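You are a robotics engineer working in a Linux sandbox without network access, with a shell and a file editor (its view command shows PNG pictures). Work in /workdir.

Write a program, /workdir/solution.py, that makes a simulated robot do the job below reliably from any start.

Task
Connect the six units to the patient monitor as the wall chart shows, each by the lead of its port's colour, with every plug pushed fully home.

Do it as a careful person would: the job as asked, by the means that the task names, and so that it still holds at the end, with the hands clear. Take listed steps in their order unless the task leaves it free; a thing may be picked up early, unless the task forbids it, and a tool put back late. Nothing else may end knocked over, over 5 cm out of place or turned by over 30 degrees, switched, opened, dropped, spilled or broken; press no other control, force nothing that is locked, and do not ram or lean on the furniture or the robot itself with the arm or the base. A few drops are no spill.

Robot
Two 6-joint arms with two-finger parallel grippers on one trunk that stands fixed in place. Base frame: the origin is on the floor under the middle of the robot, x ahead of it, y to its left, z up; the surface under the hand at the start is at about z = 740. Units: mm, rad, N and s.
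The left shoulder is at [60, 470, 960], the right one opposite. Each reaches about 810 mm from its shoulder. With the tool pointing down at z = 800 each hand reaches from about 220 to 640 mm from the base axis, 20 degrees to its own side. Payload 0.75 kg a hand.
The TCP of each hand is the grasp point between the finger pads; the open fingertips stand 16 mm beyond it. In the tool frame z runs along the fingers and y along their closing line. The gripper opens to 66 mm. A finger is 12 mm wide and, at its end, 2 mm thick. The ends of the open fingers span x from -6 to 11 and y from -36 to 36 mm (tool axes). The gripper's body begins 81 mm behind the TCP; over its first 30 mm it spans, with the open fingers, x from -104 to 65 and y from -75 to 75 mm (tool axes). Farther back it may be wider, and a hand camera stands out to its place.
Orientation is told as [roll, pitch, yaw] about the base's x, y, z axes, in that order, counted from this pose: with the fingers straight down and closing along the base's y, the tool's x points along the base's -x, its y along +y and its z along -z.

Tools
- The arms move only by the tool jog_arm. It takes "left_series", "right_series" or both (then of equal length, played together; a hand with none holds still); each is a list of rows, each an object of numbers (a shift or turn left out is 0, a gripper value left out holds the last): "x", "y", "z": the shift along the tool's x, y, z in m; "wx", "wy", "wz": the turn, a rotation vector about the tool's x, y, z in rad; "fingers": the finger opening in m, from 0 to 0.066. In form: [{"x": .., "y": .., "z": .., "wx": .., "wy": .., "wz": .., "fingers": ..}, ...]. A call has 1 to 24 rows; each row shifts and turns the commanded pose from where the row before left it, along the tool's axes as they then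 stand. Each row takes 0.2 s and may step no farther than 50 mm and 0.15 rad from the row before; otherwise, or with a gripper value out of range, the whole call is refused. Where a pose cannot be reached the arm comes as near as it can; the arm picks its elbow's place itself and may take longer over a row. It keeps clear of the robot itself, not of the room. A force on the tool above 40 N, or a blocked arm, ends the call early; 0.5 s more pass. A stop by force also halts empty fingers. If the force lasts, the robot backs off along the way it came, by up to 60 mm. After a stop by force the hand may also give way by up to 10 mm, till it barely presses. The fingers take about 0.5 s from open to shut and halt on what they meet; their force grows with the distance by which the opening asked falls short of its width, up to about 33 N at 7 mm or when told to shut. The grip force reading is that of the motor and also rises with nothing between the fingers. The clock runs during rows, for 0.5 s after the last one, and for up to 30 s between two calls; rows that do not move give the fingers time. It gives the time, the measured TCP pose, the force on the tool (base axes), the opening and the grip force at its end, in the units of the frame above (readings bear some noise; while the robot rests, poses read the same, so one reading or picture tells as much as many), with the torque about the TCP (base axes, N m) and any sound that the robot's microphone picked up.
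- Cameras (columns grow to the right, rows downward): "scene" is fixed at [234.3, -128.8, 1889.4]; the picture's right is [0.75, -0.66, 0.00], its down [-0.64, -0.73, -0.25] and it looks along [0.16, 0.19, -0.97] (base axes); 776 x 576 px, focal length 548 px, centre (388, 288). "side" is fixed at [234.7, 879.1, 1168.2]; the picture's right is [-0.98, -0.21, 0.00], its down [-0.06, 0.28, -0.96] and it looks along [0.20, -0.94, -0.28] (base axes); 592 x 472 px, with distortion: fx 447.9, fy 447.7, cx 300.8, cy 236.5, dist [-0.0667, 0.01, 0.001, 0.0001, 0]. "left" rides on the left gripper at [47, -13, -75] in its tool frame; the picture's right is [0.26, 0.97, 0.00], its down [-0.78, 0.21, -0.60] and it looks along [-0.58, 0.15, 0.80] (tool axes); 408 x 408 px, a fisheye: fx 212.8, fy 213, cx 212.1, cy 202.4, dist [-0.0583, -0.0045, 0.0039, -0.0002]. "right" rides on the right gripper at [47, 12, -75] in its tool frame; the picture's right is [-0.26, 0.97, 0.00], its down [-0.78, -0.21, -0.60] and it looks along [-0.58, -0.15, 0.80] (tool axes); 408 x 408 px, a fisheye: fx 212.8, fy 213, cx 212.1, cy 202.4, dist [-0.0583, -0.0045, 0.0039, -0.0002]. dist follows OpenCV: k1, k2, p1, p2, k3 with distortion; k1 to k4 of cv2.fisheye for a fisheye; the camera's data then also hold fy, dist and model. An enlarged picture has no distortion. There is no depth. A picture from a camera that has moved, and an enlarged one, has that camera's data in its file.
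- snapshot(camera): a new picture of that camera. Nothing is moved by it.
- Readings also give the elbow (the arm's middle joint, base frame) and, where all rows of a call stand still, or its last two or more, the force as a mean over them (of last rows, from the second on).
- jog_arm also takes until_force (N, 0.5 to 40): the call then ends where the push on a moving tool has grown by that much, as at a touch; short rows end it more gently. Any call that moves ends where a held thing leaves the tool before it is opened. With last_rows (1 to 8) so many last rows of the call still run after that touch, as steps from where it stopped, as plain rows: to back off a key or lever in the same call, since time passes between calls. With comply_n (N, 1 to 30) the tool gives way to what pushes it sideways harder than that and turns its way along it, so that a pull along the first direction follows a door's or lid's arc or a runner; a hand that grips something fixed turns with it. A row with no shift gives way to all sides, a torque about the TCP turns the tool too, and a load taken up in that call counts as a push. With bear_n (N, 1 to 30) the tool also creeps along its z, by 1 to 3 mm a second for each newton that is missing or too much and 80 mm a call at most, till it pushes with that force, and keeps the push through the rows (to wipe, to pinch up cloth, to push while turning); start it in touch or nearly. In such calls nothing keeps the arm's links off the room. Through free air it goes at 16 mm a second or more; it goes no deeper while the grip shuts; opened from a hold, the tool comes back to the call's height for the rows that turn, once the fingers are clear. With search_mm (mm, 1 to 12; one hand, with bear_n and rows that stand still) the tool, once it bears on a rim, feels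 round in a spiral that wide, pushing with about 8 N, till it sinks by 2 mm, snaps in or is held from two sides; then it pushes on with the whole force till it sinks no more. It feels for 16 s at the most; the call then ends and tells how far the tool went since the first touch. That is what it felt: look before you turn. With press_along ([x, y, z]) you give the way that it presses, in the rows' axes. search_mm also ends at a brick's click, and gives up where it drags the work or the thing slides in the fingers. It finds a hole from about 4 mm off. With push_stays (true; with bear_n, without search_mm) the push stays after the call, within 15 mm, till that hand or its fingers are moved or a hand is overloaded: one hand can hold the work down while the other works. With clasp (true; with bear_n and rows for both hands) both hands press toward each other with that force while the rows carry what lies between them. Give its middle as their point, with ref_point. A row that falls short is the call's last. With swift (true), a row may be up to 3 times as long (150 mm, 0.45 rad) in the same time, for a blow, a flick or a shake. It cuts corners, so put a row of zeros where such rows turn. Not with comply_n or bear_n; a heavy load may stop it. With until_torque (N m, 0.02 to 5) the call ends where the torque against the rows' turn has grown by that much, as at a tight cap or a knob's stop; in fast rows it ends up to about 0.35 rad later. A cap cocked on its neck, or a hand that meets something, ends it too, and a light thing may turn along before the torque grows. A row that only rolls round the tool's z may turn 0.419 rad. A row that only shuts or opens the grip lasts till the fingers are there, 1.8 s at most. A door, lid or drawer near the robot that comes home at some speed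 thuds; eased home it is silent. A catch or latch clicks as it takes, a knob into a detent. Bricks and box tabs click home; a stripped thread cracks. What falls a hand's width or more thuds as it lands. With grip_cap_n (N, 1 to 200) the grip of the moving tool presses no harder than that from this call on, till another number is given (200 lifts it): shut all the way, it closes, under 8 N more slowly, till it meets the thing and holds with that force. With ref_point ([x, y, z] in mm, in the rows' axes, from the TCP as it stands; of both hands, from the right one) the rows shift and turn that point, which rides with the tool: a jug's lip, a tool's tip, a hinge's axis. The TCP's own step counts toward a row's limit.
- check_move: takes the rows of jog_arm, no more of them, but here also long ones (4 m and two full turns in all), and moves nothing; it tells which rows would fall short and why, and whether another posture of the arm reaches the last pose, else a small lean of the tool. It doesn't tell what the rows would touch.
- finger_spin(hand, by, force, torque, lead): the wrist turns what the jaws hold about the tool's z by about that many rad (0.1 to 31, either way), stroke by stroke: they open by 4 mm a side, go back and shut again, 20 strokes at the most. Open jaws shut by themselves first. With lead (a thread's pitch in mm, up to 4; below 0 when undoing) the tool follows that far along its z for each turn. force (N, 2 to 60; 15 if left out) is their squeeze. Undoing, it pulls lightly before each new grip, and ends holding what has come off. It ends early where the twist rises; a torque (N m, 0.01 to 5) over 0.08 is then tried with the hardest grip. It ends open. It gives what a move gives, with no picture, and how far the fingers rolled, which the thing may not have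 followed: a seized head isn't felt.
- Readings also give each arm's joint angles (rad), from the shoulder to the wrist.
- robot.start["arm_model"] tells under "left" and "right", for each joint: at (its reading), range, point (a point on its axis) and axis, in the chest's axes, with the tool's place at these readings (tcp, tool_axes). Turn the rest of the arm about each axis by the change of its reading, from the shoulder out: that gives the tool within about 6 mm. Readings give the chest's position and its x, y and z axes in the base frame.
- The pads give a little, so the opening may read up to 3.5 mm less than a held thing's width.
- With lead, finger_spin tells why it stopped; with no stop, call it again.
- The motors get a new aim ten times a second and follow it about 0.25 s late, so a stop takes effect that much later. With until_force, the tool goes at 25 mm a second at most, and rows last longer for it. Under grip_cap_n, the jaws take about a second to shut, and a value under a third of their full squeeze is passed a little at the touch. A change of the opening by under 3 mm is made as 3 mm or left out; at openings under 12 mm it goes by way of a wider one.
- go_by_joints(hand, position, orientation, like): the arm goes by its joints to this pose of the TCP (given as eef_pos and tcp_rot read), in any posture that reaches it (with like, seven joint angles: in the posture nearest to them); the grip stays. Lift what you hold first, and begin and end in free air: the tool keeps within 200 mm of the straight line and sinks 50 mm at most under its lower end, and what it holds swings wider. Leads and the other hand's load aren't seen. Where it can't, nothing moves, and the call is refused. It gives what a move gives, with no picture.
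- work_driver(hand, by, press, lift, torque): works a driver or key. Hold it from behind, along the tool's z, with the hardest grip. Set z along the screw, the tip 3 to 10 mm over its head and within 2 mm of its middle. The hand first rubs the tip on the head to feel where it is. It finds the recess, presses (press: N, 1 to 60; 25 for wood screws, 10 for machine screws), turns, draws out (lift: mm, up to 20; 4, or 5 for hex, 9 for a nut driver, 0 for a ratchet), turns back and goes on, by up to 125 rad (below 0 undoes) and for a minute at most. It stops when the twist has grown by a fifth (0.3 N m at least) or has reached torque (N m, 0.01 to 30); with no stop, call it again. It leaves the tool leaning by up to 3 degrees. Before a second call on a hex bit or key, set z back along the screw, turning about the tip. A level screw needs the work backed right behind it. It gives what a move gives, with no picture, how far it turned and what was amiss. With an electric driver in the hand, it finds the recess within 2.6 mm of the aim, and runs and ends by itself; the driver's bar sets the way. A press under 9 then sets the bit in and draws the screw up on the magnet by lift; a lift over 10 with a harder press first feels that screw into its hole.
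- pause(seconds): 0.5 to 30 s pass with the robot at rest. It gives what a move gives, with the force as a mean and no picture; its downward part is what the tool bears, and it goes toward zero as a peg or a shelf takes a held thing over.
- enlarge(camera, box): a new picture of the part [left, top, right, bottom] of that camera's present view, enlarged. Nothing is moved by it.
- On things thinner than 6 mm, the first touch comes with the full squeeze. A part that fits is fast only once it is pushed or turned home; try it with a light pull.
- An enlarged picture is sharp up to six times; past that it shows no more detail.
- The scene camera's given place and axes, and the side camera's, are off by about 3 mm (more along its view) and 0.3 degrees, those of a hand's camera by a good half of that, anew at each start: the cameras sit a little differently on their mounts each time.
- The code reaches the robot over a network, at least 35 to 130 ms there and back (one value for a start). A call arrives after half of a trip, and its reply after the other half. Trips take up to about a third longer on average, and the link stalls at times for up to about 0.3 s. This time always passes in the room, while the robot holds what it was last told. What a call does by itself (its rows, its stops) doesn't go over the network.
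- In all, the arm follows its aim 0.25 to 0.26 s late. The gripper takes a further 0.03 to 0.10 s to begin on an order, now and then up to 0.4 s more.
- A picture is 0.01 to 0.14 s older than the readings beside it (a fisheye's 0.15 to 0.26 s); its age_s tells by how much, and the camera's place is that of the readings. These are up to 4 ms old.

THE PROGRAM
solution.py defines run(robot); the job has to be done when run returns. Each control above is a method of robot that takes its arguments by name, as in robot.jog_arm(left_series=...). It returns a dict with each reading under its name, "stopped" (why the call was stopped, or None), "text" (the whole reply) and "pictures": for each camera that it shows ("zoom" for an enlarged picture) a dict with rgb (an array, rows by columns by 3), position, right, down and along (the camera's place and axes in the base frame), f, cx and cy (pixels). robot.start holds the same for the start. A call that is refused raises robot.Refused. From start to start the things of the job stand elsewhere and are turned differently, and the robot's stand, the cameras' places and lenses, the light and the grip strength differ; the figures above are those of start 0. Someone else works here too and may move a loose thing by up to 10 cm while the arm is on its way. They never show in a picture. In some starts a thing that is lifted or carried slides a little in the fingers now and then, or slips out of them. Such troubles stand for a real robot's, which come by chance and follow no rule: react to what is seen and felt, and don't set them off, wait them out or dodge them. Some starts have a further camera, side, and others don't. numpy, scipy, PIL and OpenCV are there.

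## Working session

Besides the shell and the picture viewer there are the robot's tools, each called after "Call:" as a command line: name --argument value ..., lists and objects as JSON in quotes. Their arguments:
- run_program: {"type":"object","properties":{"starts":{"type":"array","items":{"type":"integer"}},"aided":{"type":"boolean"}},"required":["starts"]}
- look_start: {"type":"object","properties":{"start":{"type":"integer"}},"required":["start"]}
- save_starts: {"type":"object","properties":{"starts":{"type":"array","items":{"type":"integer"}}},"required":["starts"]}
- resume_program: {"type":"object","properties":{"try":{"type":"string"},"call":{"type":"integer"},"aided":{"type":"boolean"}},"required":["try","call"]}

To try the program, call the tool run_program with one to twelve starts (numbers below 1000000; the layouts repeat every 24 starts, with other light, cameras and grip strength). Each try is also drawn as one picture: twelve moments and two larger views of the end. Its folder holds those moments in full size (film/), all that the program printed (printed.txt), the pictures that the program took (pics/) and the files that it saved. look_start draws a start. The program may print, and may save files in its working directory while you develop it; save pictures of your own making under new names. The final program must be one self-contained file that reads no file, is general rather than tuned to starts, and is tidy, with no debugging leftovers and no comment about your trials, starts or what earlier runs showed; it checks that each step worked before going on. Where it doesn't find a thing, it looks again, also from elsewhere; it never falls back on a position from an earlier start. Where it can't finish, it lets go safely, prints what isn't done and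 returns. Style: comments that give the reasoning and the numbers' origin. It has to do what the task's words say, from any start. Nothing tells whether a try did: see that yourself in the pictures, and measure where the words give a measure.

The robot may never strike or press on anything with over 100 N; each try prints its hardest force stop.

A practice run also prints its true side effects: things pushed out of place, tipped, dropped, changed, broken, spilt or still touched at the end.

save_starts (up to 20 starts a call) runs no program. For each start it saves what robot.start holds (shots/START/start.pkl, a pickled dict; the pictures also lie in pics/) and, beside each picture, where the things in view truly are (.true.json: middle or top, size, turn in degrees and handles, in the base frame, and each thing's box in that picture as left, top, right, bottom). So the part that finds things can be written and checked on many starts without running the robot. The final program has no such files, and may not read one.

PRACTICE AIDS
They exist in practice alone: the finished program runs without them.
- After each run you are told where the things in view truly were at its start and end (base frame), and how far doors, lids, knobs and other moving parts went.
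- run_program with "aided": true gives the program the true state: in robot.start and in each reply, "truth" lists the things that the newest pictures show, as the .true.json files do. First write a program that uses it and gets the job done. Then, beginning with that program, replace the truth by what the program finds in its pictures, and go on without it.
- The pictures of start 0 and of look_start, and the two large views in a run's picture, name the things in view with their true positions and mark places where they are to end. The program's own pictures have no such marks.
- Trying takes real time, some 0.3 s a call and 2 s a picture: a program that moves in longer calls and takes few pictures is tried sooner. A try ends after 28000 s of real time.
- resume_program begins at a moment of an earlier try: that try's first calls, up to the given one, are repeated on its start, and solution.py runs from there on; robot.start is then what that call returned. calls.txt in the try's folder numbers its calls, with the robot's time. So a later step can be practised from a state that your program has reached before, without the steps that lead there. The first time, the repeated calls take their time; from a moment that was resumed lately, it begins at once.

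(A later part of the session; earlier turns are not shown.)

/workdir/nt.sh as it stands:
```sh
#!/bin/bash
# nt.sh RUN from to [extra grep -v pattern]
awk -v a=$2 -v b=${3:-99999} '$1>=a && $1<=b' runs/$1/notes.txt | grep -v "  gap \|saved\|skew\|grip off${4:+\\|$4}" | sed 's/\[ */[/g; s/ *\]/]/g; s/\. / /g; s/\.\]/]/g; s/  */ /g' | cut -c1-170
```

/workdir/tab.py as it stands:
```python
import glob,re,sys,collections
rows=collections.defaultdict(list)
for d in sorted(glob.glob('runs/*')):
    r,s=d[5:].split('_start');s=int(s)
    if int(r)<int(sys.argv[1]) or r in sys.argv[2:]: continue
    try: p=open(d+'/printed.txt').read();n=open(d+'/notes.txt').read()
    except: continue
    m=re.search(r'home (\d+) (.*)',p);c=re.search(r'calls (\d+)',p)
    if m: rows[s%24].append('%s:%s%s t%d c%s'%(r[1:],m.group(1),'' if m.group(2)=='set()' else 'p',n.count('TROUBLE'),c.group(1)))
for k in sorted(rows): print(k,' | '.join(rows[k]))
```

```bash
cd /workdir && sed -n 1,260p src/m6_ways.py
```

```text
from m5_scene import *

# ---------------------------------------------------------------- finding plugs, and ways to move them
RELEASE_OPENING = 28.  # clear of the neighbours on the monitor, 36 mm away
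STANDOFF = 55.         # from this high over a plug the camera sees it clear of the fingers
LIFT = 18.             # clears other plugs; lifted higher, a short lead would draw its other plug in under the held one
OVER_CABLE = 5.        # fingertips this high pass over a lying cable
HIGH_GRIP = 6.5        # a plug rides up by about 3 mm when the hand pivots on it
PAD = np.array([5., 0, 8])  # the middle of what the pads touch of a plug, in the tool frame
HANG = 330.            # so far a short lead hangs down from one of its plugs
GAP = 25.              # between tip and device while the port is sighted
# The middle of a carry: mm away from the devices, mm up, and the share of the turn that is made by then.
DETOURS = (0, 0, .3), (0, 0, .5), (45, 5, .5), (45, 5, .9), (45, 5, .1), (0, 70, .5), (100, 30, .5)
# q: the posture over the plug; spot: where to set it down on the way, if at all; then: the grip that takes it on from
# there, unless it is let go.
Way = collections.namedtuple('Way', 'arm grip q spot then', defaults=(None, None))


def fingertips(opening):
    return lattice((0, 10), (-opening / 2 - 2, opening / 2 + 2), [15.5])


def underside(plug):
    return plug[2, 3] - np.abs(plug[2, :3]) @ (BODY - 2) - 2


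class Grip(collections.namedtuple('Grip', 'tilt flipped across clear')):
    """The hand leans back by tilt degrees, towards the cable or (flipped) the tip, and is rolled against the plug by
    across degrees. The fingertips stay clear mm over the table."""

    @property
    def width(self):
        return 2 * (np.abs(turn([np.radians(self.across), 0, 0])[1]) @ (BODY - 2) + 2)

    def leaning(self, plug):
        return rolled(plug, np.radians(self.across))

    def opening(self, plug):
        """With more than 6 mm to spare on each side, the fingers would gather up cables. A hand that leans aside opens
        less, as its lower finger meets the table, and one that has to stay over a cable slips in closely."""
        return self.width + (7 if self.clear >= OVER_CABLE else 12 if abs(self.leaning(plug)[2, 1]) < .12 else 9)

    def pose(self, plug, table):
        """The middle of the pads on the middle of the body, as far down on it as the table allows."""
        leaning, tips = self.leaning(plug), fingertips(self.opening(plug))
        R = Rotation.from_euler('yz', [-self.tilt, 180 * self.flipped], degrees=True).as_matrix() @ DOWN
        tool = leaning @ frame(R, [-.8 - (R @ PAD)[0], 0, 1 - BODY[2] - (tips @ R.T)[:, 2].min()])
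        lean = abs(leaning[2, 1])  # the lower finger rises as it shuts, and the upper one must not pass over the plug
        lowest = min(table, underside(plug)) + min(self.clear - 4.5 * lean, max(8 - 23 * lean, -2.5))
        return shifted(tool, max(0, lowest - apply(tool, tips)[:, 2].min()) * leaning[:3, 2] / leaning[2, 2])


def on_side(colour, plug):
    """Whether a keyed plug lies so that it can only be taken by its broad faces, in which grip it fits no port."""
    return colour not in ROUND and abs(np.degrees(roll_of(plug))) >= 60


def acrosses(colour, plug):
    """How to roll the hand against a plug: square to it if the hand then leans by 30 degrees at most, else over its
    corners."""
    roll = np.degrees(roll_of(plug))
    square = [across for across in (0, 90, -90) if abs(roll + across) <= 30]
    if square and (abs(roll + square[0]) < 12 or on_side(colour, plug)):
        return square
    return square + [np.clip(roll, -most, most) - roll for most in ([0] if colour in ROUND else (30, 15, 0))
                     if most < abs(roll)]


def plugging_grips(colour, plug, name):
    """The hand stands 104 mm out towards the tall monitor, so it must lean back by 43 degrees there; from 48 degrees
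    on its camera would touch the table. The units are low and allow a steeper hand."""
    return [Grip(tilt, False, across, 1) for across in acrosses(colour, plug)
            for tilt in ([45] if name == 'monitor' else (45, 35, 25))]


def shifting_grips(colour, plug):
    """Any grip will do for laying a plug elsewhere. Those that lean aside reach plugs close to the robot's stand."""
    first = acrosses(colour, plug)[0]
    leans = ([(tilt, across) for across in acrosses(colour, plug) for tilt in (20, 0, 45, -25)]
             + [(tilt, first + side * more) for more in (12, 20, 28) for side in (-1, 1) for tilt in (0, 30)])
    return [Grip(tilt, flipped, across, HIGH_GRIP) for tilt, across in leans for flipped in (False, True)
            if abs(np.degrees(roll_of(plug)) + across) < 33]


def off_pads(held):
    """How far the hand is rolled against a plug that it holds."""
    pads = held[1, :3] * np.sign(np.cross(held[1, :3], -held[2, :3])[0])  # the way round that leaves the hand on top
    return np.arctan2(pads[2], pads[1])


def squared(held, most):
    """A held plug's frame, rolled towards the pads until it is at most so many rad off them."""
    return rolled(held, off_pads(held) - np.clip(off_pads(held), -most, most))


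def for_port(colour, held):
    return squared(held, 0 if colour in ROUND else np.pi)


def plug_points(colour):
    return np.array([[BODY[0] + TIP[colour], 0, 0], [BODY[0], 9, -7], [BODY[0], -9, -7], [-BODY[0] - RELIEF, 0, -3]])


def depth_in(corners, T):
    """How far a place lies within the outline of some points, seen from above; below 0 outside."""
    return cv2.pointPolygonTest(cv2.convexHull(np.float32(corners)[:, :2].copy()), T[:2, 3].tolist(), True)


def swung(T, angle):
    return [T @ upright([0, 0, 0], side * angle) for side in (-1, 1)]


class Leads(Bench):
    """What is known of the plugs, and the ways in which they can be moved."""

    def __init__(self, robot):
        super().__init__(robot)
        self.survey = None  # the latest whole picture of the table
        self.loose = {colour: [] for colour in COLOURS}  # each lead's loose plugs, as last seen
        self.rounds = collections.Counter()              # how often each lead has been tried since a plug went in

    def floor(self):
        """The bench's frame, at the height of a lying plug's middle."""
        return upright([*self.bench[:2, 3], self.table + BODY[2]], yaw_of(self.bench))

    def side(self, colour):
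        return np.sign(self.devices[colour][1, 3] - self.bench[1, 3])

    def outward(self, colour, T):
        """How far a place lies from the monitor's middle, towards the side of a lead's unit."""
        return self.side(colour) * apply(inv(self.bench), T[:3, 3])[1]

    def heading(self, colour, plug):
        """How far a plug is turned from the ports. A lead starts out pointing to its unit's side, so a plug that points
        at the robot is taken to have come round by that side; turned on instead of back, it would twist its lead."""
        return self.side(colour) + wrap(yaw_of(plug) - yaw_of(self.bench) - self.side(colour))

    def arc(self, colour):
        """The corners of the area over which a connected lead hangs."""
        depth = 150 if colour in SHORT else 130
        return [apply(self.port(colour, name), [x, 0, 0]) for name in (colour, 'monitor') for x in (0, -depth)]

    def arcs(self):
        return [self.arc(colour) for colour in self.colours if len(self.seats(colour)) == 2]

    def under_cables(self, P, width):
        """Whether points lie under the cable of a plug that is in: it stands out straight, in the air, for 110 mm."""
        return np.any([np.zeros(P.shape[:-1])] + [(np.abs(apply(inv(along(T, -40)), P)) < [55, width, 99]).all(-1)
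                                                  for T in self.seats()], 0)

    def off_table(self, view, P):
        """Points that cannot show a loose plug: behind a device or a plug that is in, beyond the devices, past the
        table's ends, or under the robot's stand."""
        x, y, _ = np.moveaxis(apply(inv(self.floor()), P), -1, 0)
        return (self.hidden(view, P) | self.behind_seats(view, P) | (x > 40) | (np.abs(y) > 538)
                | (crosses_box(apply(STAND[0], view.eye), apply(STAND[0], P), [0, 0, 0], STAND[1]) < 1))

    def overlook(self, y, back=150):
        """Takes a whole picture from so far back of the ports; the steeper it is, the nearer to the robot it sees."""
        target = apply(self.floor(), [-60, np.clip(y, -450, 450), 0])
        self.survey = self.face(target, [-back - 30, -40, 300], [-back + 30, 40, 360]).view()

    def spot_plugs(self, colour, fits):
        """Adds to fits the plugs that the survey hints at and an enlargement bears out, and takes the best of them
        for the lead's loose plugs. Gives how many of these are still missing or in doubt."""
        def sure():
            return [fit.pose for fit in fits if fit.share > .84]

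        def new(T, others, gap):
            return len(others) < wanted and all(norm((T - other)[:2, 3]) > gap for other in others)

        wanted = 2 - len(self.seats(colour))
        middle = apply(self.floor(), [-190, apply(inv(self.floor()), self.survey.eye)[1], 0])
        for hint in find_shapes(self.survey, PLUG_SHAPE, colour, middle, 300, self.off_table):
            if new(hint, sure(), 25):
                view = self.busy.view(hint[:3, 3], 75)
                for guess in find_shapes(view, PLUG_SHAPE, colour, hint[:3, 3], 105, self.off_table)[:3]:
                    if new(guess, sure(), 15):
                        fit = fit_loose(view, colour, guess, self.off_table)
                        note('  fit', colour, fit.hits, '%.2f' % fit.share, eul(fit.pose).round().astype(int).tolist())  # DEV
                        if fit.share > .55 and fit.hits > 55 and new(fit.pose, sure(), 15):
                            fits.append(fit)
        plugs = []
        for fit in sorted(fits, key=lambda fit: -fit.share):
            plugs += [fit.pose] * new(fit.pose, plugs, 15)
        self.loose[colour] = plugs or self.loose[colour]
        return wanted - len(sure())

    def locate(self, colour):
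        """The lead's loose plugs; they are looked for where they were last seen, then all along the table."""
        floor, fits = self.floor(), []
        expected = np.mean([(inv(floor) @ T)[1, 3] for T in self.loose[colour] or [self.devices[colour]]])
        elsewhere = sorted((-420, -250, -80, 80, 250, 420), key=lambda y: abs(y - expected))
        for count, y in enumerate(2 * [expected] + elsewhere):
            self.overlook(y, (150, 60)[count % 2])
            if not self.spot_plugs(colour, fits) or count >= 2 and any(fit.share > .84 for fit in fits):
                break
        if not fits:
            raise Trouble(f'no loose {colour} plug was found')
        return self.loose[colour]

    def grasps(self, plug, grips, arms):
        """(way, the plug in the tool frame) wherever the open hand can go down on the plug."""
        plug = raised(plug, max(0, self.table - underside(plug)))
        for grip, arm in itertools.product(grips, arms):
            tool = grip.pose(plug, self.table)
            for q in arm.postures(tool):
                free = self.free(arm, 0, opening=grip.opening(plug))
                path = abs(q[4]) > .15 and free(q[None])[0] and arm.follow(q, [raised(tool, STANDOFF)])
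                if path and free(np.array(path)).all():
                    yield Way(arm, grip, path[-1]), inv(tool) @ plug

    def overhang(self, colour, plug):
        """How far a loose lead's loop, 150 mm behind its plug, would hang over the table's front edge, which runs
        280 mm or more before the monitor. From there it would pull the other plug down."""
        return max(0, -280 - apply(inv(self.floor()) @ plug, [-150, 0, 0])[0]) * (not self.seats(colour))

    def carry_path(self, arm, colour, q, held, goal, onward, leeway=0.):
        """Postures that take a held plug level and low to goal, from where it can go on to onward; or None.

        A lead's first plug, if it is bound for a unit and points that way, goes along the table before it turns in, so
        that its cable is not drawn across the second plug. No detour takes that one farther from the first than the two
        ends of its way do.
        """
        ends = arm.postures(onward[-1] @ inv(held))
        room = self.free(arm, 0, opening=RELEASE_OPENING, leeway=leeway)
        if not ends or not room(np.array(ends)).any():
            return None
        start, floor = forward(arm.hand, q) @ held, self.floor()
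        angle, points = self.heading(colour, goal) - self.heading(colour, start), apply(held, plug_points(colour))
        angles = [angle] * int(abs(angle) < 4.5) + [angle - 2 * np.pi * np.sign(angle)] * int(abs(angle) > 3.3)
        middle = (start + goal)[:3, 3] / 2
        detours = [(middle - away * floor[:3, 0] + [0, 0, up], share) for away, up, share in DETOURS]
        (x, y, _), (_, y_goal, _) = apply(inv(floor), np.array([start, goal])[:, :3, 3])
        if not self.seats(colour) and abs(y_goal) > MONITOR[1][1] and (y_goal - y) * (start[:3, 0] @ floor[:3, 1]) > 40:
            detours[:0] = [(apply(floor, [min(x + nearer, -80), y_goal, LIFT + 5]), share)
                           for share in (.4, .15, .8) for nearer in (30, 0, 70)]
        vias = []
        for angle in angles:
            vias += sorted((upright(point, yaw_of(start) + share * angle) for point, share in detours
                            if max(share, 1 - share) * abs(angle) < 3), key=lambda via: self.overhang(colour, via))
        for via in vias:
            if any(norm(via[:3, 3] - T[:3, 3]) > max(180, *norm(np.array([start, goal])[:, :3, 3] - T[:3, 3])) + 10
                   for T in self.seats(colour)):
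                continue
            path = arm.follow(q, [via @ inv(held), goal @ inv(held)])
            rest = path and arm.follow(path[-1], [T @ inv(held) for T in onward])
            if (rest and min(abs(q[4]) for q in rest) > (.12 if leeway else .2) and room(np.array(rest)).all()
                    and self.free(arm, 15, [q, path[-1]], 2 * BODY[1], points, leeway)(np.array(path)).all()):
                return path

    def approaches(self, arm, held, colour, name):
        """For carry_path: the plug's pose for the look at a port, and its poses from there until it is in. For the
        look it is held so high that the camera sees the plate below it, and a little aside, as its cable is.
        With a round tip, the hand may lean towards its shoulder, and so reach 100 mm farther across."""
        held = for_port(colour, held)
        reach, eye = BODY[0] + TIP[colour], apply(inv(held), arm.mount[:3, 3])
        rise = PLATE[1] / 2 + 5 + BODY[2] + (eye[2] + BODY[2]) * (BODY[0] + reach + GAP) / max(40, -eye[0] - BODY[0])
        for roll in np.radians((0, 15, 30, 45) if colour in ROUND else [0]):
            port = rolled(self.port(colour, name), -arm.side * roll)
```

```bash
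cd /workdir && sed -n 260,500p src/m6_ways.py; cat exp/e11.py
```

```text
            port = rolled(self.port(colour, name), -arm.side * roll)
            yield (held, along(port, -reach - GAP, -6 * np.sign(eye[1]), min(rise, 95)),
                   [along(port, -reach - GAP), along(port, -BODY[0])])

    def landing(self, colour, held, spot):
        """For carry_path: the poses that set a plug down on a spot, with plug and fingertips just off the table.
        A keyed plug that is held by its broad faces is leant over, as it falls flat from 36 degrees on; to either
        side by turns, since its cable's twist may be against it."""
        lean = .8 * (-1) ** self.rounds[colour] * (colour not in ROUND)
        carried = squared(held, .4) if abs(off_pads(held)) < 1 else rolled(squared(held, 0), lean)
        tool = spot @ inv(carried)
        lowest = min(underside(tool @ held), apply(tool, fingertips(RELEASE_OPENING))[:, 2].min())
        spot = raised(spot, self.table + 1.5 - lowest)
        return carried, raised(spot, LIFT), [spot]

    def ways_in(self, colour, plug, name, arms, leans=2):
        """(cost, way) for the ways that take a plug to a port in one go."""
        for way, held in self.grasps(plug, plugging_grips(colour, plug, name), arms):
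            for lean, approach in zip(range(leans), self.approaches(way.arm, held, colour, name)):
                path = self.carry_path(way.arm, colour, way.q, *approach)
                if path:
                    # Short ways are best, a square grip, and a well bent wrist at both ends, where it must be exact.
                    yield (np.abs(np.diff([way.q] + path, axis=0)).sum() + 15 * max(0, .45 - abs(way.q[4]))
                           + 25 * max(0, .45 - abs(path[-1][4])) - .05 * way.grip.tilt + 2 * (way.q[4] < 0) + 3 * lean
                           + 5 * acrosses(colour, plug).index(way.grip.across)), way
                    break

    def spots(self, colour, plug, name):
        """Places on the open table for a plug, bare and near ones first; with each, where the plug would come to rest
        if it were let go, or None if it would spring round.

        A lead is a springy U. It turns its plug by 0.3 degrees for each mm that the plug is moved aside, or back along
        the U, until it trails behind it. It takes back nearly all of any other turn, and a quarter of the way.
        """
        floor, port, heading = self.floor(), self.port(colour, name)[:3, 3], self.heading(colour, plug)
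        x, y, _ = np.clip(apply(inv(floor), plug[:3, 3]), [-230, -480, 0], [-40, 480, 0])
        spots = [floor @ upright([x + dx, y + dy, 0], heading + yaw)
                 for dx, dy, yaw in lattice(np.r_[-150:121:30], np.r_[-570:571:30], np.radians(np.r_[-180:180:20]))
                 if -231 < x + dx < -39 and abs(y + dy) < 481 and abs(wrap(heading + yaw)) < 2]
        for seat in self.seats(colour):  # the lead is known to span its two ports, and to reach to where it is
            span = max(190, norm(seat[:3, 3] - port), norm((seat - plug)[:3, 3]) + 5)
            spots = [T for T in spots if norm((T - seat)[:3, 3]) < span]
        moves = np.array([(T - plug)[:3, 3] * [1, 1, 0] for T in spots])
        ahead, aside, _ = (moves @ level(plug)[:3, :3]).T
        natural = .005 * (aside + np.minimum(ahead, 0) * np.sign(heading) * (not self.seats(colour)))
        trailing = np.arctan2(aside * np.sign(natural), ahead) % (2 * np.pi) + .01
        natural = trailing * np.tanh(natural / trailing)
        strains = wrap(np.array([yaw_of(T) for T in spots]) - yaw_of(floor)) - heading - natural
        zones = np.array([apply(T, lattice(np.r_[-25:36:3], np.r_[-21:22:3], [-3])) for T in spots])
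        vacated = (np.abs(apply(inv(along(level(plug), -15)), zones)) < [35, 14, 99]).all(-1)
        costs = (2500 * (self.survey.clutter(zones, colour) * ~vacated).mean(1) + .6 * norm(moves) + 70 * np.abs(strains)
                 + .3 * norm(plug[:3, 3] + moves - port) + [4 * self.overhang(colour, T) for T in spots])
        costs += 300 * self.under_cables(plug[:3, 3] + moves, 25)
        for arc, back in itertools.product(self.arcs(), (0, 40)):  # springing back, it would slip under that lead
            costs += 100 * ramp(np.array([depth_in(arc, along(T, -back)) for T in spots]), -25, 15)
        for twin in self.loose[colour]:
            beside = (twin - plug)[:3, 3] * [1, 1, 0]
            if norm(beside) > 15:  # neither onto the other plug, nor across its strand
                costs += 10 * np.maximum(0, 42 - norm(moves - beside))
                costs += 2 * np.maximum(0, moves @ unit(beside)) * (norm(beside) < 90)
        kept = 1 - np.minimum(.25, 55 / (norm(moves) + 1))
        rests = [upright(plug[:3, 3] + share * move, yaw_of(plug) + share * angle + .15 * strain)
                 if abs(strain) < .45 else None for share, move, angle, strain in zip(kept, moves, natural, strains)]
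        return [(spots[i], rests[i]) for i in np.argsort(costs)]

    def holds(self, plug, grips, arms):
        """(way, the plug in the tool frame, the posture with the plug just lifted) for each arm's best grips."""
        grasps = [grasp for arm in arms for grasp in itertools.islice(self.grasps(plug, grips, [arm]), 8)]
        return [(way, held, nearest(way.arm.hand, raised(forward(way.arm.hand, way.q), LIFT - STANDOFF), way.q))
                for way, held in sorted(grasps, key=lambda grasp: grips.index(grasp[0].grip))]

    def way_to(self, colour, holds, spot):
        """The first of the holds by which the spot can be reached, or None."""
        return next((way._replace(spot=spot) for way, held, lifted in holds
                     if self.carry_path(way.arm, colour, lifted, *self.landing(colour, held, spot))), None)

    def takers(self, colour, name):
        """The arms that can put a plug into a port."""
        plug = self.floor()
        squares = [inv(grip.pose(plug, self.table)) @ plug for grip in plugging_grips(colour, plug, name)]
        return [arm for arm in self.arms if any(
            self.carry_path(arm, colour, q, held, goal, onward) for square in squares
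            for held, goal, onward in itertools.islice(self.approaches(arm, square, colour, name), 2)
            for q in arm.postures(goal @ inv(held)))]

    def way_by_pivot(self, colour, plug, name, holds=None, beyond=-np.inf):
        """A way to a spot where the hand pivots on the plug into a grip that takes it to its port; or None. The spot
        lies at least beyond mm out on the lead's side."""
        takers = self.takers(colour, name)
        holds = holds or self.holds(plug, [grip for grip in shifting_grips(colour, plug) if not grip.flipped], takers)
        takers = [arm for arm in takers if any(way.arm is arm for way, _, _ in holds)]
        for spot in [T for T, _ in self.spots(colour, plug, name) if self.outward(colour, T) > beyond] if takers else ():
            arms = [arm for arm in takers if all(any(self.ways_in(colour, T, name, [arm])) for T in swung(spot, .06))]
            onward = sorted(self.ways_in(colour, spot, name, arms), key=lambda option: option[0])
            for way, held, lifted in holds if onward else ():
                path = self.carry_path(way.arm, colour, lifted, *self.landing(colour, held, spot))
                for _, then in onward if path else ():
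                    pivot = then.arm is way.arm and way.arm.follow(
                        path[-1], [then.grip.pose(spot, self.table), forward(way.arm.hand, then.q)])
                    if (pivot and norm(pivot[-1] - then.q) < .1 and min(abs(q[4]) for q in pivot) > .15
                            and self.free(way.arm, 0, opening=RELEASE_OPENING)(np.array(pivot)).all()):
                        return way._replace(spot=spot, then=then.grip)
        return None

    def way_by_release(self, colour, plug, name, holds=None, least=0):
        """A way to a spot, least mm off or more, where the plug is let go, and where an arm that reaches its port can
        take it even if it swings by 25 degrees; or None. An arm that could grip it already, and yet found no way, is
        the last choice."""
        takers = self.takers(colour, name)
        if not holds:
            holds = self.holds(plug, shifting_grips(colour, plug), self.arms)
            takers = [arm for arm in takers if all(way.arm is not arm or way.grip.flipped for way, _, _ in holds)] or takers
        grips = [Grip(tilt, False, 0, HIGH_GRIP) for tilt in (20, 0, 45)]
        for spot, rest in self.spots(colour, plug, name) if holds else ():
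            if (rest is not None and norm((spot - plug)[:2, 3]) >= least
                    and all(any(self.grasps(T, grips, takers)) for T in swung(rest, .44) + [rest, spot])
                    and (way := self.way_to(colour, holds, spot))):
                return way
        return None

    def way(self, colour, plug, name):
        """The way that disturbs the lead least: straight in, else with a new grip on the way, else with the hand
        leaning far over, else by letting the plug go where a hand can take it better. One that keeps rolling onto its
        side is taken ever farther, so that its lead falls into another shape."""
        def way_in(leans):
            return min(self.ways_in(colour, plug, name, self.arms, leans), key=lambda option: option[0], default=[None])[-1]

        if on_side(colour, plug):
            way = self.way_by_release(colour, plug, name, least=min(40 + 40 * self.rounds[colour], 160))
        else:
            way = way_in(2) or self.way_by_pivot(colour, plug, name) or way_in(4)
        return way or self.way_by_release(colour, plug, name, least=40)

    def runs_into_unit(self, colour):
        """Whether a lead's plugs point so that its loop must lie on top of a unit."""
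        points = np.reshape([apply(T, lattice(np.r_[-40:-191:-10], [0], [0])) for T in self.loose[colour]], (-1, 3))
        return any((np.abs(apply(inv(along(self.devices[name], 70)), points))[:, :2] < [40, HALF_WIDTH + 10]).all(1).any()
                   for name in self.colours)

    def way_off(self, colour):
        """(plug, way) that draws a loop off a unit: a plug goes towards the robot and turns along the table."""
        plugs = sorted(self.loose[colour], key=lambda T: T[:3, 3] @ self.bench[:3, 0])
        for gain, plug in itertools.product((100, 70, 40), plugs):
            holds = self.holds(plug, shifting_grips(colour, plug), self.arms)
            for spot, _ in self.spots(colour, plug, colour):
                x, y, _ = (spot - plug)[:3, 3] @ self.bench[:3, :3]
                if (x < -gain and abs(y) < 65 and abs(self.heading(colour, spot)) < 1.6
                        and (way := self.way_to(colour, holds, spot))):
                    return plug, way
        raise Trouble(f'the {colour} lead cannot be drawn off the unit that it lies on')

    def linked_plugs(self, colour):
        """A short lead's plugs, if it is linked with another loop: that crosses over one strand only, and so the lead
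        is seen in two pieces (a plug alone covers 1000 points). The plug of the longer, upper piece comes first."""
        plugs = self.locate(colour)
        middle = np.mean([apply(level(T), [-60, 0, -3]) for T in plugs], 0)
        view = self.face(middle, [-130, -40, 190], [-60, 40, 240]).view(middle, 100)
        P = middle + lattice(*2 * [np.linspace(-110, 110, 320)], [0]).reshape(320, 320, 3)
        seen = view.inside(view.project(P)) & ~view.behind_fingers(view.project(P))
        lead = seen & (view.cover(P, colour) > .4)
        count, pieces = cv2.connectedComponents(np.uint8(lead | ~seen))
        sizes = np.bincount(pieces[lead], minlength=count)
        note('pieces', colour, sorted(sizes.tolist())[::-1][:4])  # DEV
        plugs = sorted(plugs, key=lambda T: -sizes[pieces[norm((P - T[:3, 3])[..., :2]) < 6]].max())
        return plugs if (sizes > 700).sum() == (sizes > 180).sum() == 2 else []

    def path_aloft(self, arm, colour, q, held, spot):
        """Postures that lift a plug over its lead's bend until the lead hangs 100 mm clear, and then take it to a spot
        on a quarter circle round the lower plug, so that this tips over where it has touched down; or None. High up,
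        the hand has to lean away from its shoulder."""
        held, goal, _ = self.landing(colour, held, spot)
        start = forward(arm.hand, q) @ held
        x, y, _ = apply(inv(self.floor()) @ start, [-100, 0, 0])
        heading = (self.heading(colour, start) + self.heading(colour, goal)) / 2
        poses = [self.floor() @ upright([np.clip(x, -200, -130), y, HANG + 100], heading), along(goal, -HANG, 0, HANG + 70)]
        poses += [along(goal, HANG * (np.sin(angle) - 1), 0, (HANG - 30) * np.cos(angle))
                  for angle in np.linspace(0, np.pi / 2, 7)]
        for lean in np.array([.4, .8, 1.2]) / HANG:
            turns = [lean * (T - goal)[2, 3] * unit(np.cross(T[:3, 3] - SHOULDER[arm.hand], [0, 0, 1])) for T in poses]
            path = arm.follow(q, [frame(turn(v) @ T[:3, :3], T[:3, 3]) @ inv(held) for v, T in zip(turns, poses)])
            if (path and min(abs(q[4]) for q in path) > .2
                    and self.free(arm, 15, [q, path[-1]], 2 * BODY[1])(np.array(path)).all()):
                return path

    def way_aloft(self, colour, plugs):
        """(plug, way, path) that lays a short lead out along the table, with both plugs on bare places, and that way
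        round in which its bend opens towards the ports."""
        def cost(spot):
            zones = apply(spot, lattice(np.r_[-24:37:4, 20 - HANG:140 - HANG:6], np.r_[-36:37:4], [-3]))
            return 3000 * self.survey.clutter(zones, colour).mean() + abs(self.outward(colour, along(spot, -130)) - 90)

        side = self.side(colour)
        self.overlook(60 * side)
        for plug, twin in zip(plugs, plugs[::-1]):
            towards = side if twin is plug else -np.sign(apply(inv(level(plug)), twin[:3, 3])[1])
            spots = [self.floor() @ upright([x, side * y + towards * 130, 0], towards * np.pi / 2)
                     for x, y in lattice(np.r_[-150:-89:20], np.r_[-80:181:20])]
            holds = self.holds(plug, [grip for grip in shifting_grips(colour, plug) if abs(grip.across) < 21], self.arms)
            for spot, (way, held, lifted) in itertools.product(sorted(spots, key=cost), holds):
                landing = self.landing(colour, held, spot)
                path = way.arm.postures(spot @ inv(held)) and self.path_aloft(way.arm, colour, lifted, held, spot)
                if path and self.carry_path(way.arm, colour, path[-1], *landing):
                    return plug, way._replace(spot=spot), path
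        raise Trouble(f'the {colour} lead cannot be lifted clear')

    def strands(self, colour, point):
        """Poses along the stretches of a lead's cable that lie on bare table within some 250 mm of a point."""
        floor, strands = raised(self.floor(), 2.5 - BODY[2]), []
        y = np.clip(apply(inv(floor), point)[1], -330, 330)
        for dy in (0, -170, 170):
            self.overlook(y + dy)
            for middle in apply(floor, lattice((-90, -250), [y + dy], [0])):
                view = self.busy.view(middle, 90)
                strands += [raised(T, BODY[2] - 2.5) for T in find_shapes(view, CABLE_SHAPE, colour, middle, 105, self.off_table)
                            if view.clutter(apply(T, lattice(np.r_[-12:13:3], np.r_[-15:-5:2, 7:16:2], [0]))).mean() < .2]
        self.overlook(y)
        return strands

    def way_by_cable(self, colour, plug, strands):
        """(strand, way) to draw a plug onto the open table by its cable; a cable can pull it, but hardly push it."""
        floor, seats = self.floor(), self.seats(colour)
        moves = lattice(np.r_[-120:241:20], np.r_[-160:161:20], [0]) @ floor[:3, :3].T
        x, y, _ = apply(inv(floor), plug[:3, 3] + moves).T
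        zones = moves[:, None] + apply(level(plug), lattice(np.r_[-36:37:4], np.r_[-36:37:4], [-3]))
        costs = (1500 * self.survey.clutter(zones, colour).mean(1) + .3 * norm(moves) + 9 * np.maximum(0, 60 - norm(moves))
                 + 3 * np.maximum(0, np.abs(x + 135) - 35) + 3 * np.maximum(0, np.abs(y) - 400)
                 + 300 * self.under_cables(plug[:3, 3] + moves, 30) + self.rng.uniform(0, 60, len(moves)))
        for strand in sorted(strands, key=lambda T: norm((T - along(plug, -55))[:2, 3]))[:25]:
            holds = self.holds(strand, [grip._replace(clear=1.5) for grip in shifting_grips(colour, strand)], self.arms)
            pushes = np.maximum(0, moves @ unit((plug - strand)[:3, 3]))
            for move in moves[np.argsort(costs + 2 * pushes)[:40 * bool(holds)]]:
                spot = shifted(strand, move)
                if (all(norm((spot - T)[:3, 3]) < max(120, norm((strand - T)[:3, 3]) + 5) for T in seats)
                        and (way := self.way_to(colour, holds, spot))):
                    return strand, way
        raise Trouble(f'the {colour} lead cannot be taken by its cable')
def main(robot):
    fresh=robot.start['time']<1
    B=Job(robot) if fresh else again(robot)
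    B.proud=getattr(B,'proud',set());B.colours=getattr(B,'sequence',None) or B.colours
    try:
        if fresh: B.prepare()
        if B.survey is None: B.insist(B.find_leads);B.todo=True
        if getattr(B,'todo',0):
            for c in sorted(B.draped): B.insist(B.draw_off,c)
            B.insist(B.unlink)
            B.back_up_devices();B.sort_leads();B.todo=False
        B.connect_all()
        for y in (300,0,-300)[::int(B.busy.side)]: B.overlook(y)
        B.finish()
    except Abort: pass
    finally: print('home',len(B.home),B.proud)
```

```bash
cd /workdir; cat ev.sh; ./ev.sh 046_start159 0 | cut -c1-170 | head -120
```

```text
#!/bin/bash
./nt.sh $1 $2 ${3:-99999} | grep "WAY\|ROUND\|TROUBLE\|FURTHER\|HOME\|STUCK\|MISSED\|AGAIN\|TUG\|ASKEW\|RESEAT\|ORDER${4:+\\|$4}" | sed 's/the \(left\|right\) arm was stopped: //; s/ roll 0$//' | cut -c1-125
79 ROUND red off [525 518 749 1 -1 114] left [20 1 0 6] [407 536 74]
197 ORDER ('yellow', 'orange', 'green', 'black', 'red', 'blue')
203 WAY yellow monitor [394 119 745 -1 -0 76] left [45 0 0 1] 
231 HOME yellow monitor [31.2 -0.5 -0.1]
239 WAY yellow yellow [352 247 744 -19 5 96] left [35 0 0 1] 
272 HOME yellow yellow [32.6 -0.1 -1]
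282 WAY orange monitor [440 -34 749 -2 -2 -99] left [45 0 0 1] 
314 STUCK orange monitor [21.4 -1.8 -1] roll -15
315 TROUBLE stopped (left hand): the force on the tool passed its limit at 40 N (the readings are from after the stop); the c
337 AGAIN ora/mon stuck
355 AGAIN ora/mon stuck
380 AGAIN ora/mon home
381 FURTHER stopped (left hand): the force on the tool passed its limit at 40 N (the readings are from after the stop); the c
403 AGAIN ora/mon stuck
418 WAY orange orange [437 -94 748 0 2 -30] right [45 0 0 1] 
425 TROUBLE the fingers shut on 2 mm, not on the orange plug alone
443 TUG orange [437 -94 748 0 2 -30] [421 -72 748 0 0 140] left [20 1 0 2] [437 27 748 0 0 140]
468 TROUBLE the orange plug lies out of reach
484 TUG orange [497 -59 748 -0 0 9] [481 -62 748 0 0 10] right [45 0 0 2] [431 7 748 0 0 10]
510 WAY orange orange [502 -40 746 -0 -4 15] right [45 0 0 1] 
518 ASKEW [490 -74 748 0 0 15]
545 STUCK orange orange [21.2 1.8 0.4]
573 AGAIN ora/ora home
583 ROUND green monitor [345 -229 748 1 1 -107] right [20 0 0 6] [471 -5 -7] 
634 WAY green monitor [469 -6 749 -1 0 -8] left [45 0 0 1] 
661 HOME green monitor [14.1 -0.7 0.4]
673 WAY green green [300 -213 748 5 1 -109] right [45 0 0 1] 
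701 HOME green green [14.8 0.1 0.3]
709 ROUND black monitor [425 -339 748 -4 -4 -81] right [30 0 12 6] [425 -339 -81] pivot
743 HOME black monitor [10.4 0.2 -0.1]
751 WAY black black [381 -273 750 -2 3 -58] right [45 0 0 1] 
775 HOME black black [18.1 0.2 -0.1]
785 ROUND red monitor [573 540 748 2 -1 106] left [0 0 0 6] [507 506 106] pivot
800 RESEAT
807 ASKEW [519 103 748 0 0 11]
814 RESEAT
823 TROUBLE stopped in row 6 (left hand): the force on the tool passed its limit at 40 N (the readings are from after the sto
848 WAY red monitor [517 78 752 -0 -12 -29] left [45 0 0 1] 
873 HOME red monitor [10 -0.3 0.1]
881 WAY red red [431 460 748 -0 1 91] left [25 0 0 1] 
906 HOME red red [10.7 0.3 -0.7]
920 WAY blue monitor [516 409 749 0 -1 53] left [45 0 0 1] 
936 TUG blue [516 409 749 0 -1 53] [481 365 748 0 0 50] left [20 0 0 2] [466 266 748 0 0 50]
975 ROUND blue monitor [513 298 745 -64 -1 43] left [-25 1 90 6] [424 311 43] 
978 WAY blue monitor [513 299 749 0 0 42] left [45 0 0 1] 
995 TUG blue [513 299 749 0 0 42] [472 263 748 0 0 30] left [20 0 0 2] [393 276 748 0 0 30]
1025 TROUBLE a device that stands off the rail cannot be reached
1026 TROUBLE the blue unit is not ready for its plug
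1043 TROUBLE a device that stands off the rail cannot be reached
1044 TROUBLE the blue unit is not ready for its plug
1059 TUG blue [337 248 748 0 0 10] [367 288 748 0 0 10] left [45 0 0 2] [465 394 748 0 0 10]
1089 TROUBLE a device that stands off the rail cannot be reached
1090 TROUBLE the blue unit is not ready for its plug
1105 TUG blue [315 340 748 0 0 0] [358 366 748 0 0 0] left [45 0 0 2] [509 423 748 0 0 0]
1135 TROUBLE a device that stands off the rail cannot be reached
1136 TROUBLE the blue unit is not ready for its plug
1151 TUG blue [494 291 748 0 0 70] [489 431 748 0 0 170] left [45 1 0 2] [439 500 748 0 0 170]
1181 TROUBLE a device that stands off the rail cannot be reached
1182 TROUBLE the blue unit is not ready for its plug
```

```bash
cd /workdir && OMP_NUM_THREADS=1 python3 tab.py 39 044 045; cat mo.py
```

```text
0 39:12 t0 c673 | 41:12 t0 c685 | 43:12 t0 c715
1 42:12 t1 c684
2 39:12 t1 c834 | 41:12p t10 c1299 | 43:9 t14 c1158 | 46:12 t3 c1012 | 46:12 t2 c912
3 39:12p t5 c783 | 41:12 t2 c852 | 43:12 t0 c760 | 46:12 t0 c756
4 39:12 t2 c730 | 41:12 t0 c683
6 39:12p t8 c945 | 41:12p t8 c1129 | 42:12 t0 c855 | 43:12 t3 c917 | 46:12 t7 c1182
7 39:12 t1 c740 | 41:12 t1 c733
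8 39:12 t8 c849 | 41:12 t0 c658
9 39:4 t8 c522 | 40:5 t8 c811 | 41:12 t6 c1029 | 43:12 t5 c1003 | 46:12 t8 c1543
10 42:12 t0 c793
11 40:12 t5 c813 | 42:12 t0 c719
12 40:12 t2 c785 | 42:12 t2 c800
13 39:11p t8 c836 | 41:12 t3 c822 | 43:11 t5 c1831 | 46:12 t4 c1076
14 40:12 t2 c786 | 42:11 t14 c1097 | 43:12 t3 c1054 | 46:12 t1 c765
15 39:3 t8 c449 | 40:12 t1 c1086 | 42:12 t0 c727 | 46:10 t14 c1183
16 40:12 t1 c697 | 42:12 t0 c686
17 39:5p t8 c718 | 40:5 t8 c676 | 41:12 t6 c1185 | 43:12 t3 c1129 | 46:12 t2 c979
18 39:11 t8 c801 | 41:12 t0 c701
19 40:12 t5 c904 | 42:12 t2 c1083 | 43:12 t5 c1046
20 40:12 t1 c738 | 42:12 t0 c692
21 40:12 t0 c654 | 42:12p t0 c1038 | 43:12 t0 c750
22 40:12 t3 c871 | 42:6 t14 c719 | 43:11p t14 c1336 | 46:12 t0 c782 | 46:12 t1 c1011
23 40:8 t2 c1109 | 41:12 t6 c1173 | 43:6 t14 c918 | 46:10 t14 c1313
"""mo.py k "RUN:(from,to)" ...: mosaic plan (bench frame) of all hand pictures between calls"""
from rec import *
def mosaic(R,a,b,k=1.3,ys=(540,-540),xs=(60,-320)):
    B=R.at(b);F=B.floor()
    y,x=np.meshgrid(np.arange(ys[0],ys[1],-1/k),np.arange(xs[0],xs[1],-1/k));P=apply(F,np.stack([x,y,-3+0*x],-1))
    out=np.zeros(P.shape);best=np.zeros(P.shape[:2])
    for n in range(a,b+1):
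        m,kw,r=R.log[n]
        if m not in('snapshot','enlarge'): continue
        v=R.view(n);uv=v.project(P)
        du=np.gradient(uv,axis=0);dv=np.gradient(uv,axis=1);res=np.abs(du[...,0]*dv[...,1]-du[...,1]*dv[...,0])
        res*=v.inside(uv)*~v.behind_fingers(uv)
        use=res>best;out[use]=v.sample(uv,v.rgb)[use];best[use]=res[use]
    im=(255*np.clip(out[:,:,::-1]/np.percentile(out,97),0,1)**.8).astype(np.uint8)
    cv2.putText(im,'%s %d-%d'%(R.dir[-12:],a,b),(4,14),0,.5,(0,0,0),3);cv2.putText(im,'%s %d-%d'%(R.dir[-12:],a,b),(4,14),0,.5,(0,255,255),1);return im
def first(R):
    s=[i for i,(n,k,r) in enumerate(R.log) if n=='snapshot'];e=s[4]
    while R.log[e+1][0]=='enlarge': e+=1
    return s[0],e
if __name__=='__main__':
    ims=[];k=float(sys.argv[1]);cols=int(sys.argv[2])
    for a in sys.argv[3:]:
        run,cs=a.split(':');R=Rec(run)
        for c in eval(cs) if cs else [first(R)]:
            ims.append(mosaic(R,c[0],c[1],k,*([(c[2]+250,c[2]-250)] if len(c)>2 else [])))
    mont(ims,cols,'v/a.png')
```

```bash
cd /workdir && export OMP_NUM_THREADS=1; python3 mo.py 1.1 1 046_start159: 046_start167: 046_start150: && ./ev.sh 046_start167 0 | cut -c1-150
```

```text
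188 ORDER ('orange', 'yellow', 'black', 'green', 'blue', 'red')
194 ROUND orange orange [388 123 746 1 1 -43] right [0 0 28 6] [407 35 -3] pivot
236 HOME orange orange [32.4 -1 -0.5]
245 ROUND orange monitor [469 37 747 -0 -1 58] right [30 0 -12 6] [462 67 58] pivot
289 HOME orange monitor [31.7 0.4 0.5]
305 ROUND yellow yellow [347 -40 744 -1 1 34] left [20 0 0 6] [386 61 54] pivot
343 HOME yellow yellow [31.2 -0.1 -0.7]
366 TROUBLE no loose yellow plug was found
392 TROUBLE no loose yellow plug was found
408 TUG yellow [185 220 747 0 0 0] [233 234 747 0 0 0] left [20 1 0 2] [361 303 747 0 0 0]
433 ROUND yellow monitor [237 358 747 90 9 160] left [30 0 -78 6] [260 393 120] pivot
472 HOME yellow monitor [31.4 -0.1 -0.4]
482 ROUND black monitor [497 -236 754 0 5 -86] right [45 0 0 6] [425 86 14] 
510 WAY black monitor [424 87 748 -2 0 23] left [45 0 0 1] 
535 HOME black monitor [10.4 -0.6 -0.4]
545 WAY black black [430 -169 748 -2 1 -41] right [45 0 0 1] 
569 HOME black black [11.6 0.1 -0.2]
577 ROUND green monitor [420 -285 747 1 1 -57] right [20 0 0 6] [377 44 63] 
606 ROUND green monitor [375 45 748 -2 0 63] left [20 0 0 6] [421 116 63] pivot
641 HOME green monitor [14.4 -0.4 -0.2]
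654 WAY green green [381 -207 744 0 7 -79] right [35 0 0 1] 
656 WAY green green [386 -214 749 1 -2 -77] right [35 0 0 1] 
683 HOME green green [16.2 -0.9 -0.7]
697 WAY blue monitor [327 489 745 -1 1 105] left [45 0 0 1] 
724 HOME blue monitor [10.2 -0.6 0.3]
732 WAY blue blue [299 403 747 1 -0 93] left [45 0 0 1] 
755 HOME blue blue [11.6 -0.4 -0.9]
768 ROUND red monitor [453 240 745 3 -3 63] left [0 0 -28 6] [329 243 83] pivot
771 TROUBLE the red plug is no longer where it was
822 TUG red [445 251 756 11 21 37] [431 222 747 0 0 60] left [45 0 0 2] [344 244 747 0 0 60]
824 TROUBLE the red cable is no longer where it was
839 TUG red [445 251 756 11 21 37] [426 223 747 0 0 50] left [20 0 0 2] [363 230 747 0 0 50]
841 TROUBLE the red cable is no longer where it was
875 WAY red monitor [377 378 744 -19 1 100] left [45 0 0 1] 
878 WAY red monitor [375 377 751 -31 -1 100] left [45 0 1 1] 
905 HOME red monitor [10.2 -0.3 -0.4]
924 TROUBLE the red plug lies out of reach
958 TROUBLE the red plug lies out of reach
973 TUG red [459 251 750 1 22 60] [453 149 747 0 0 10] left [45 0 0 2] [385 175 747 0 0 10]
1075 TROUBLE the red plug lies out of reach
1090 TUG red [453 276 752 1 20 55] [449 122 747 0 0 110] left [0 1 -12 2] [378 167 747 0 0 110]
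1124 TROUBLE the red plug lies out of reach
1139 TROUBLE the red lead cannot be taken by its cable
1159 TROUBLE the red plug lies out of reach
1174 TUG red [458 273 752 0 26 63] [439 201 747 0 0 40] left [45 0 0 2] [380 188 747 0 0 40]
1243 TROUBLE the red plug lies out of reach
1258 TROUBLE the red lead cannot be taken by its cable
1312 TROUBLE the red plug lies out of reach
```

View /workdir/v/a.png

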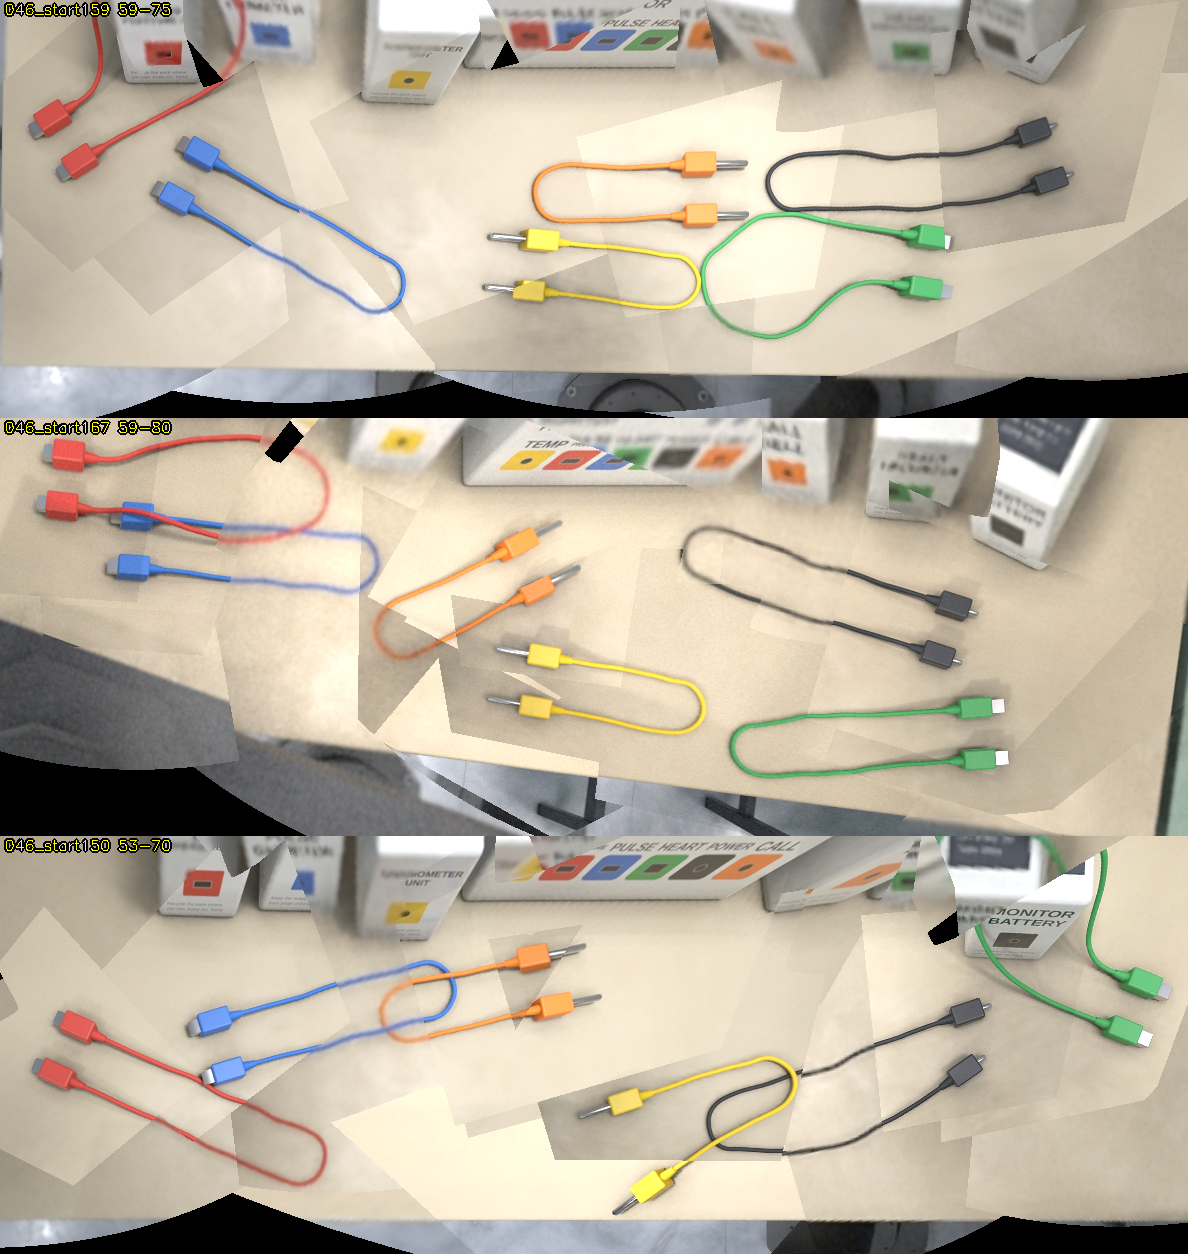

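```bash
cd /workdir && export OMP_NUM_THREADS=1; python3 mo.py 1.15 3 "046_start167:[(684,696,300),(725,731,300),(756,767,300),(906,923,300)]" "046_start159:[(776,784,300),(874,880,300),(907,919,300),(960,974,300),(1010,1024,300)]"; for r in 041_start95 043_start143; do echo == $r; ./ev.sh $r 0 | grep -i "red\|blue\|ORDER" | cut -c1-110; done
```

```text
== 041_start95
181 ORDER ('orange', 'yellow', 'black', 'green', 'blue', 'red')
650 WAY blue monitor [326 491 745 3 2 105] left [45 0 0 1] 
674 HOME blue monitor [9.6 0.1 -0.2]
682 WAY blue blue [297 409 743 1 4 93] left [45 0 0 1] 
704 HOME blue blue [11.2 -0.2 -0.4]
723 ROUND red monitor [419 250 763 -0 -2 129] left [-25 0 0 6] [311 318 109] pivot
726 WAY red monitor [413 262 772 -21 31 132] left [45 0 0 1] 
755 HOME red monitor [8.6 -0.1 -0.2]
778 TUG red [431 394 745 1 1 86] [424 344 747 0 0 60] left [45 0 0 2] [355 287 747 0 0 60]
799 WAY red red [376 332 748 3 1 69] left [45 0 0 1] 
828 STUCK red red [10.2 -2.6 -2.2]
840 ROUND red red [418 472 745 -3 1 78] left [30 0 -20 6] [395 498 58] pivot
883 ROUND red red [417 473 746 2 -1 79] left [30 0 -28 6] [395 499 59] pivot
901 TUG red [417 473 746 2 -1 79] [401 423 747 0 0 50] left [20 0 0 2] [297 338 747 0 0 50]
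915 ROUND red red [416 473 747 2 -0 79] left [30 0 -28 6] [395 499 59] pivot
935 TUG red [416 473 747 2 -0 79] [400 423 747 0 0 50] left [20 0 0 2] [311 362 747 0 0 50]
960 ROUND red red [416 474 747 1 -0 79] left [30 0 -20 6] [401 470 59] pivot
994 HOME red red [10.2 1 -0.6]
== 043_start143
177 ORDER ('orange', 'yellow', 'black', 'green', 'blue', 'red')
```

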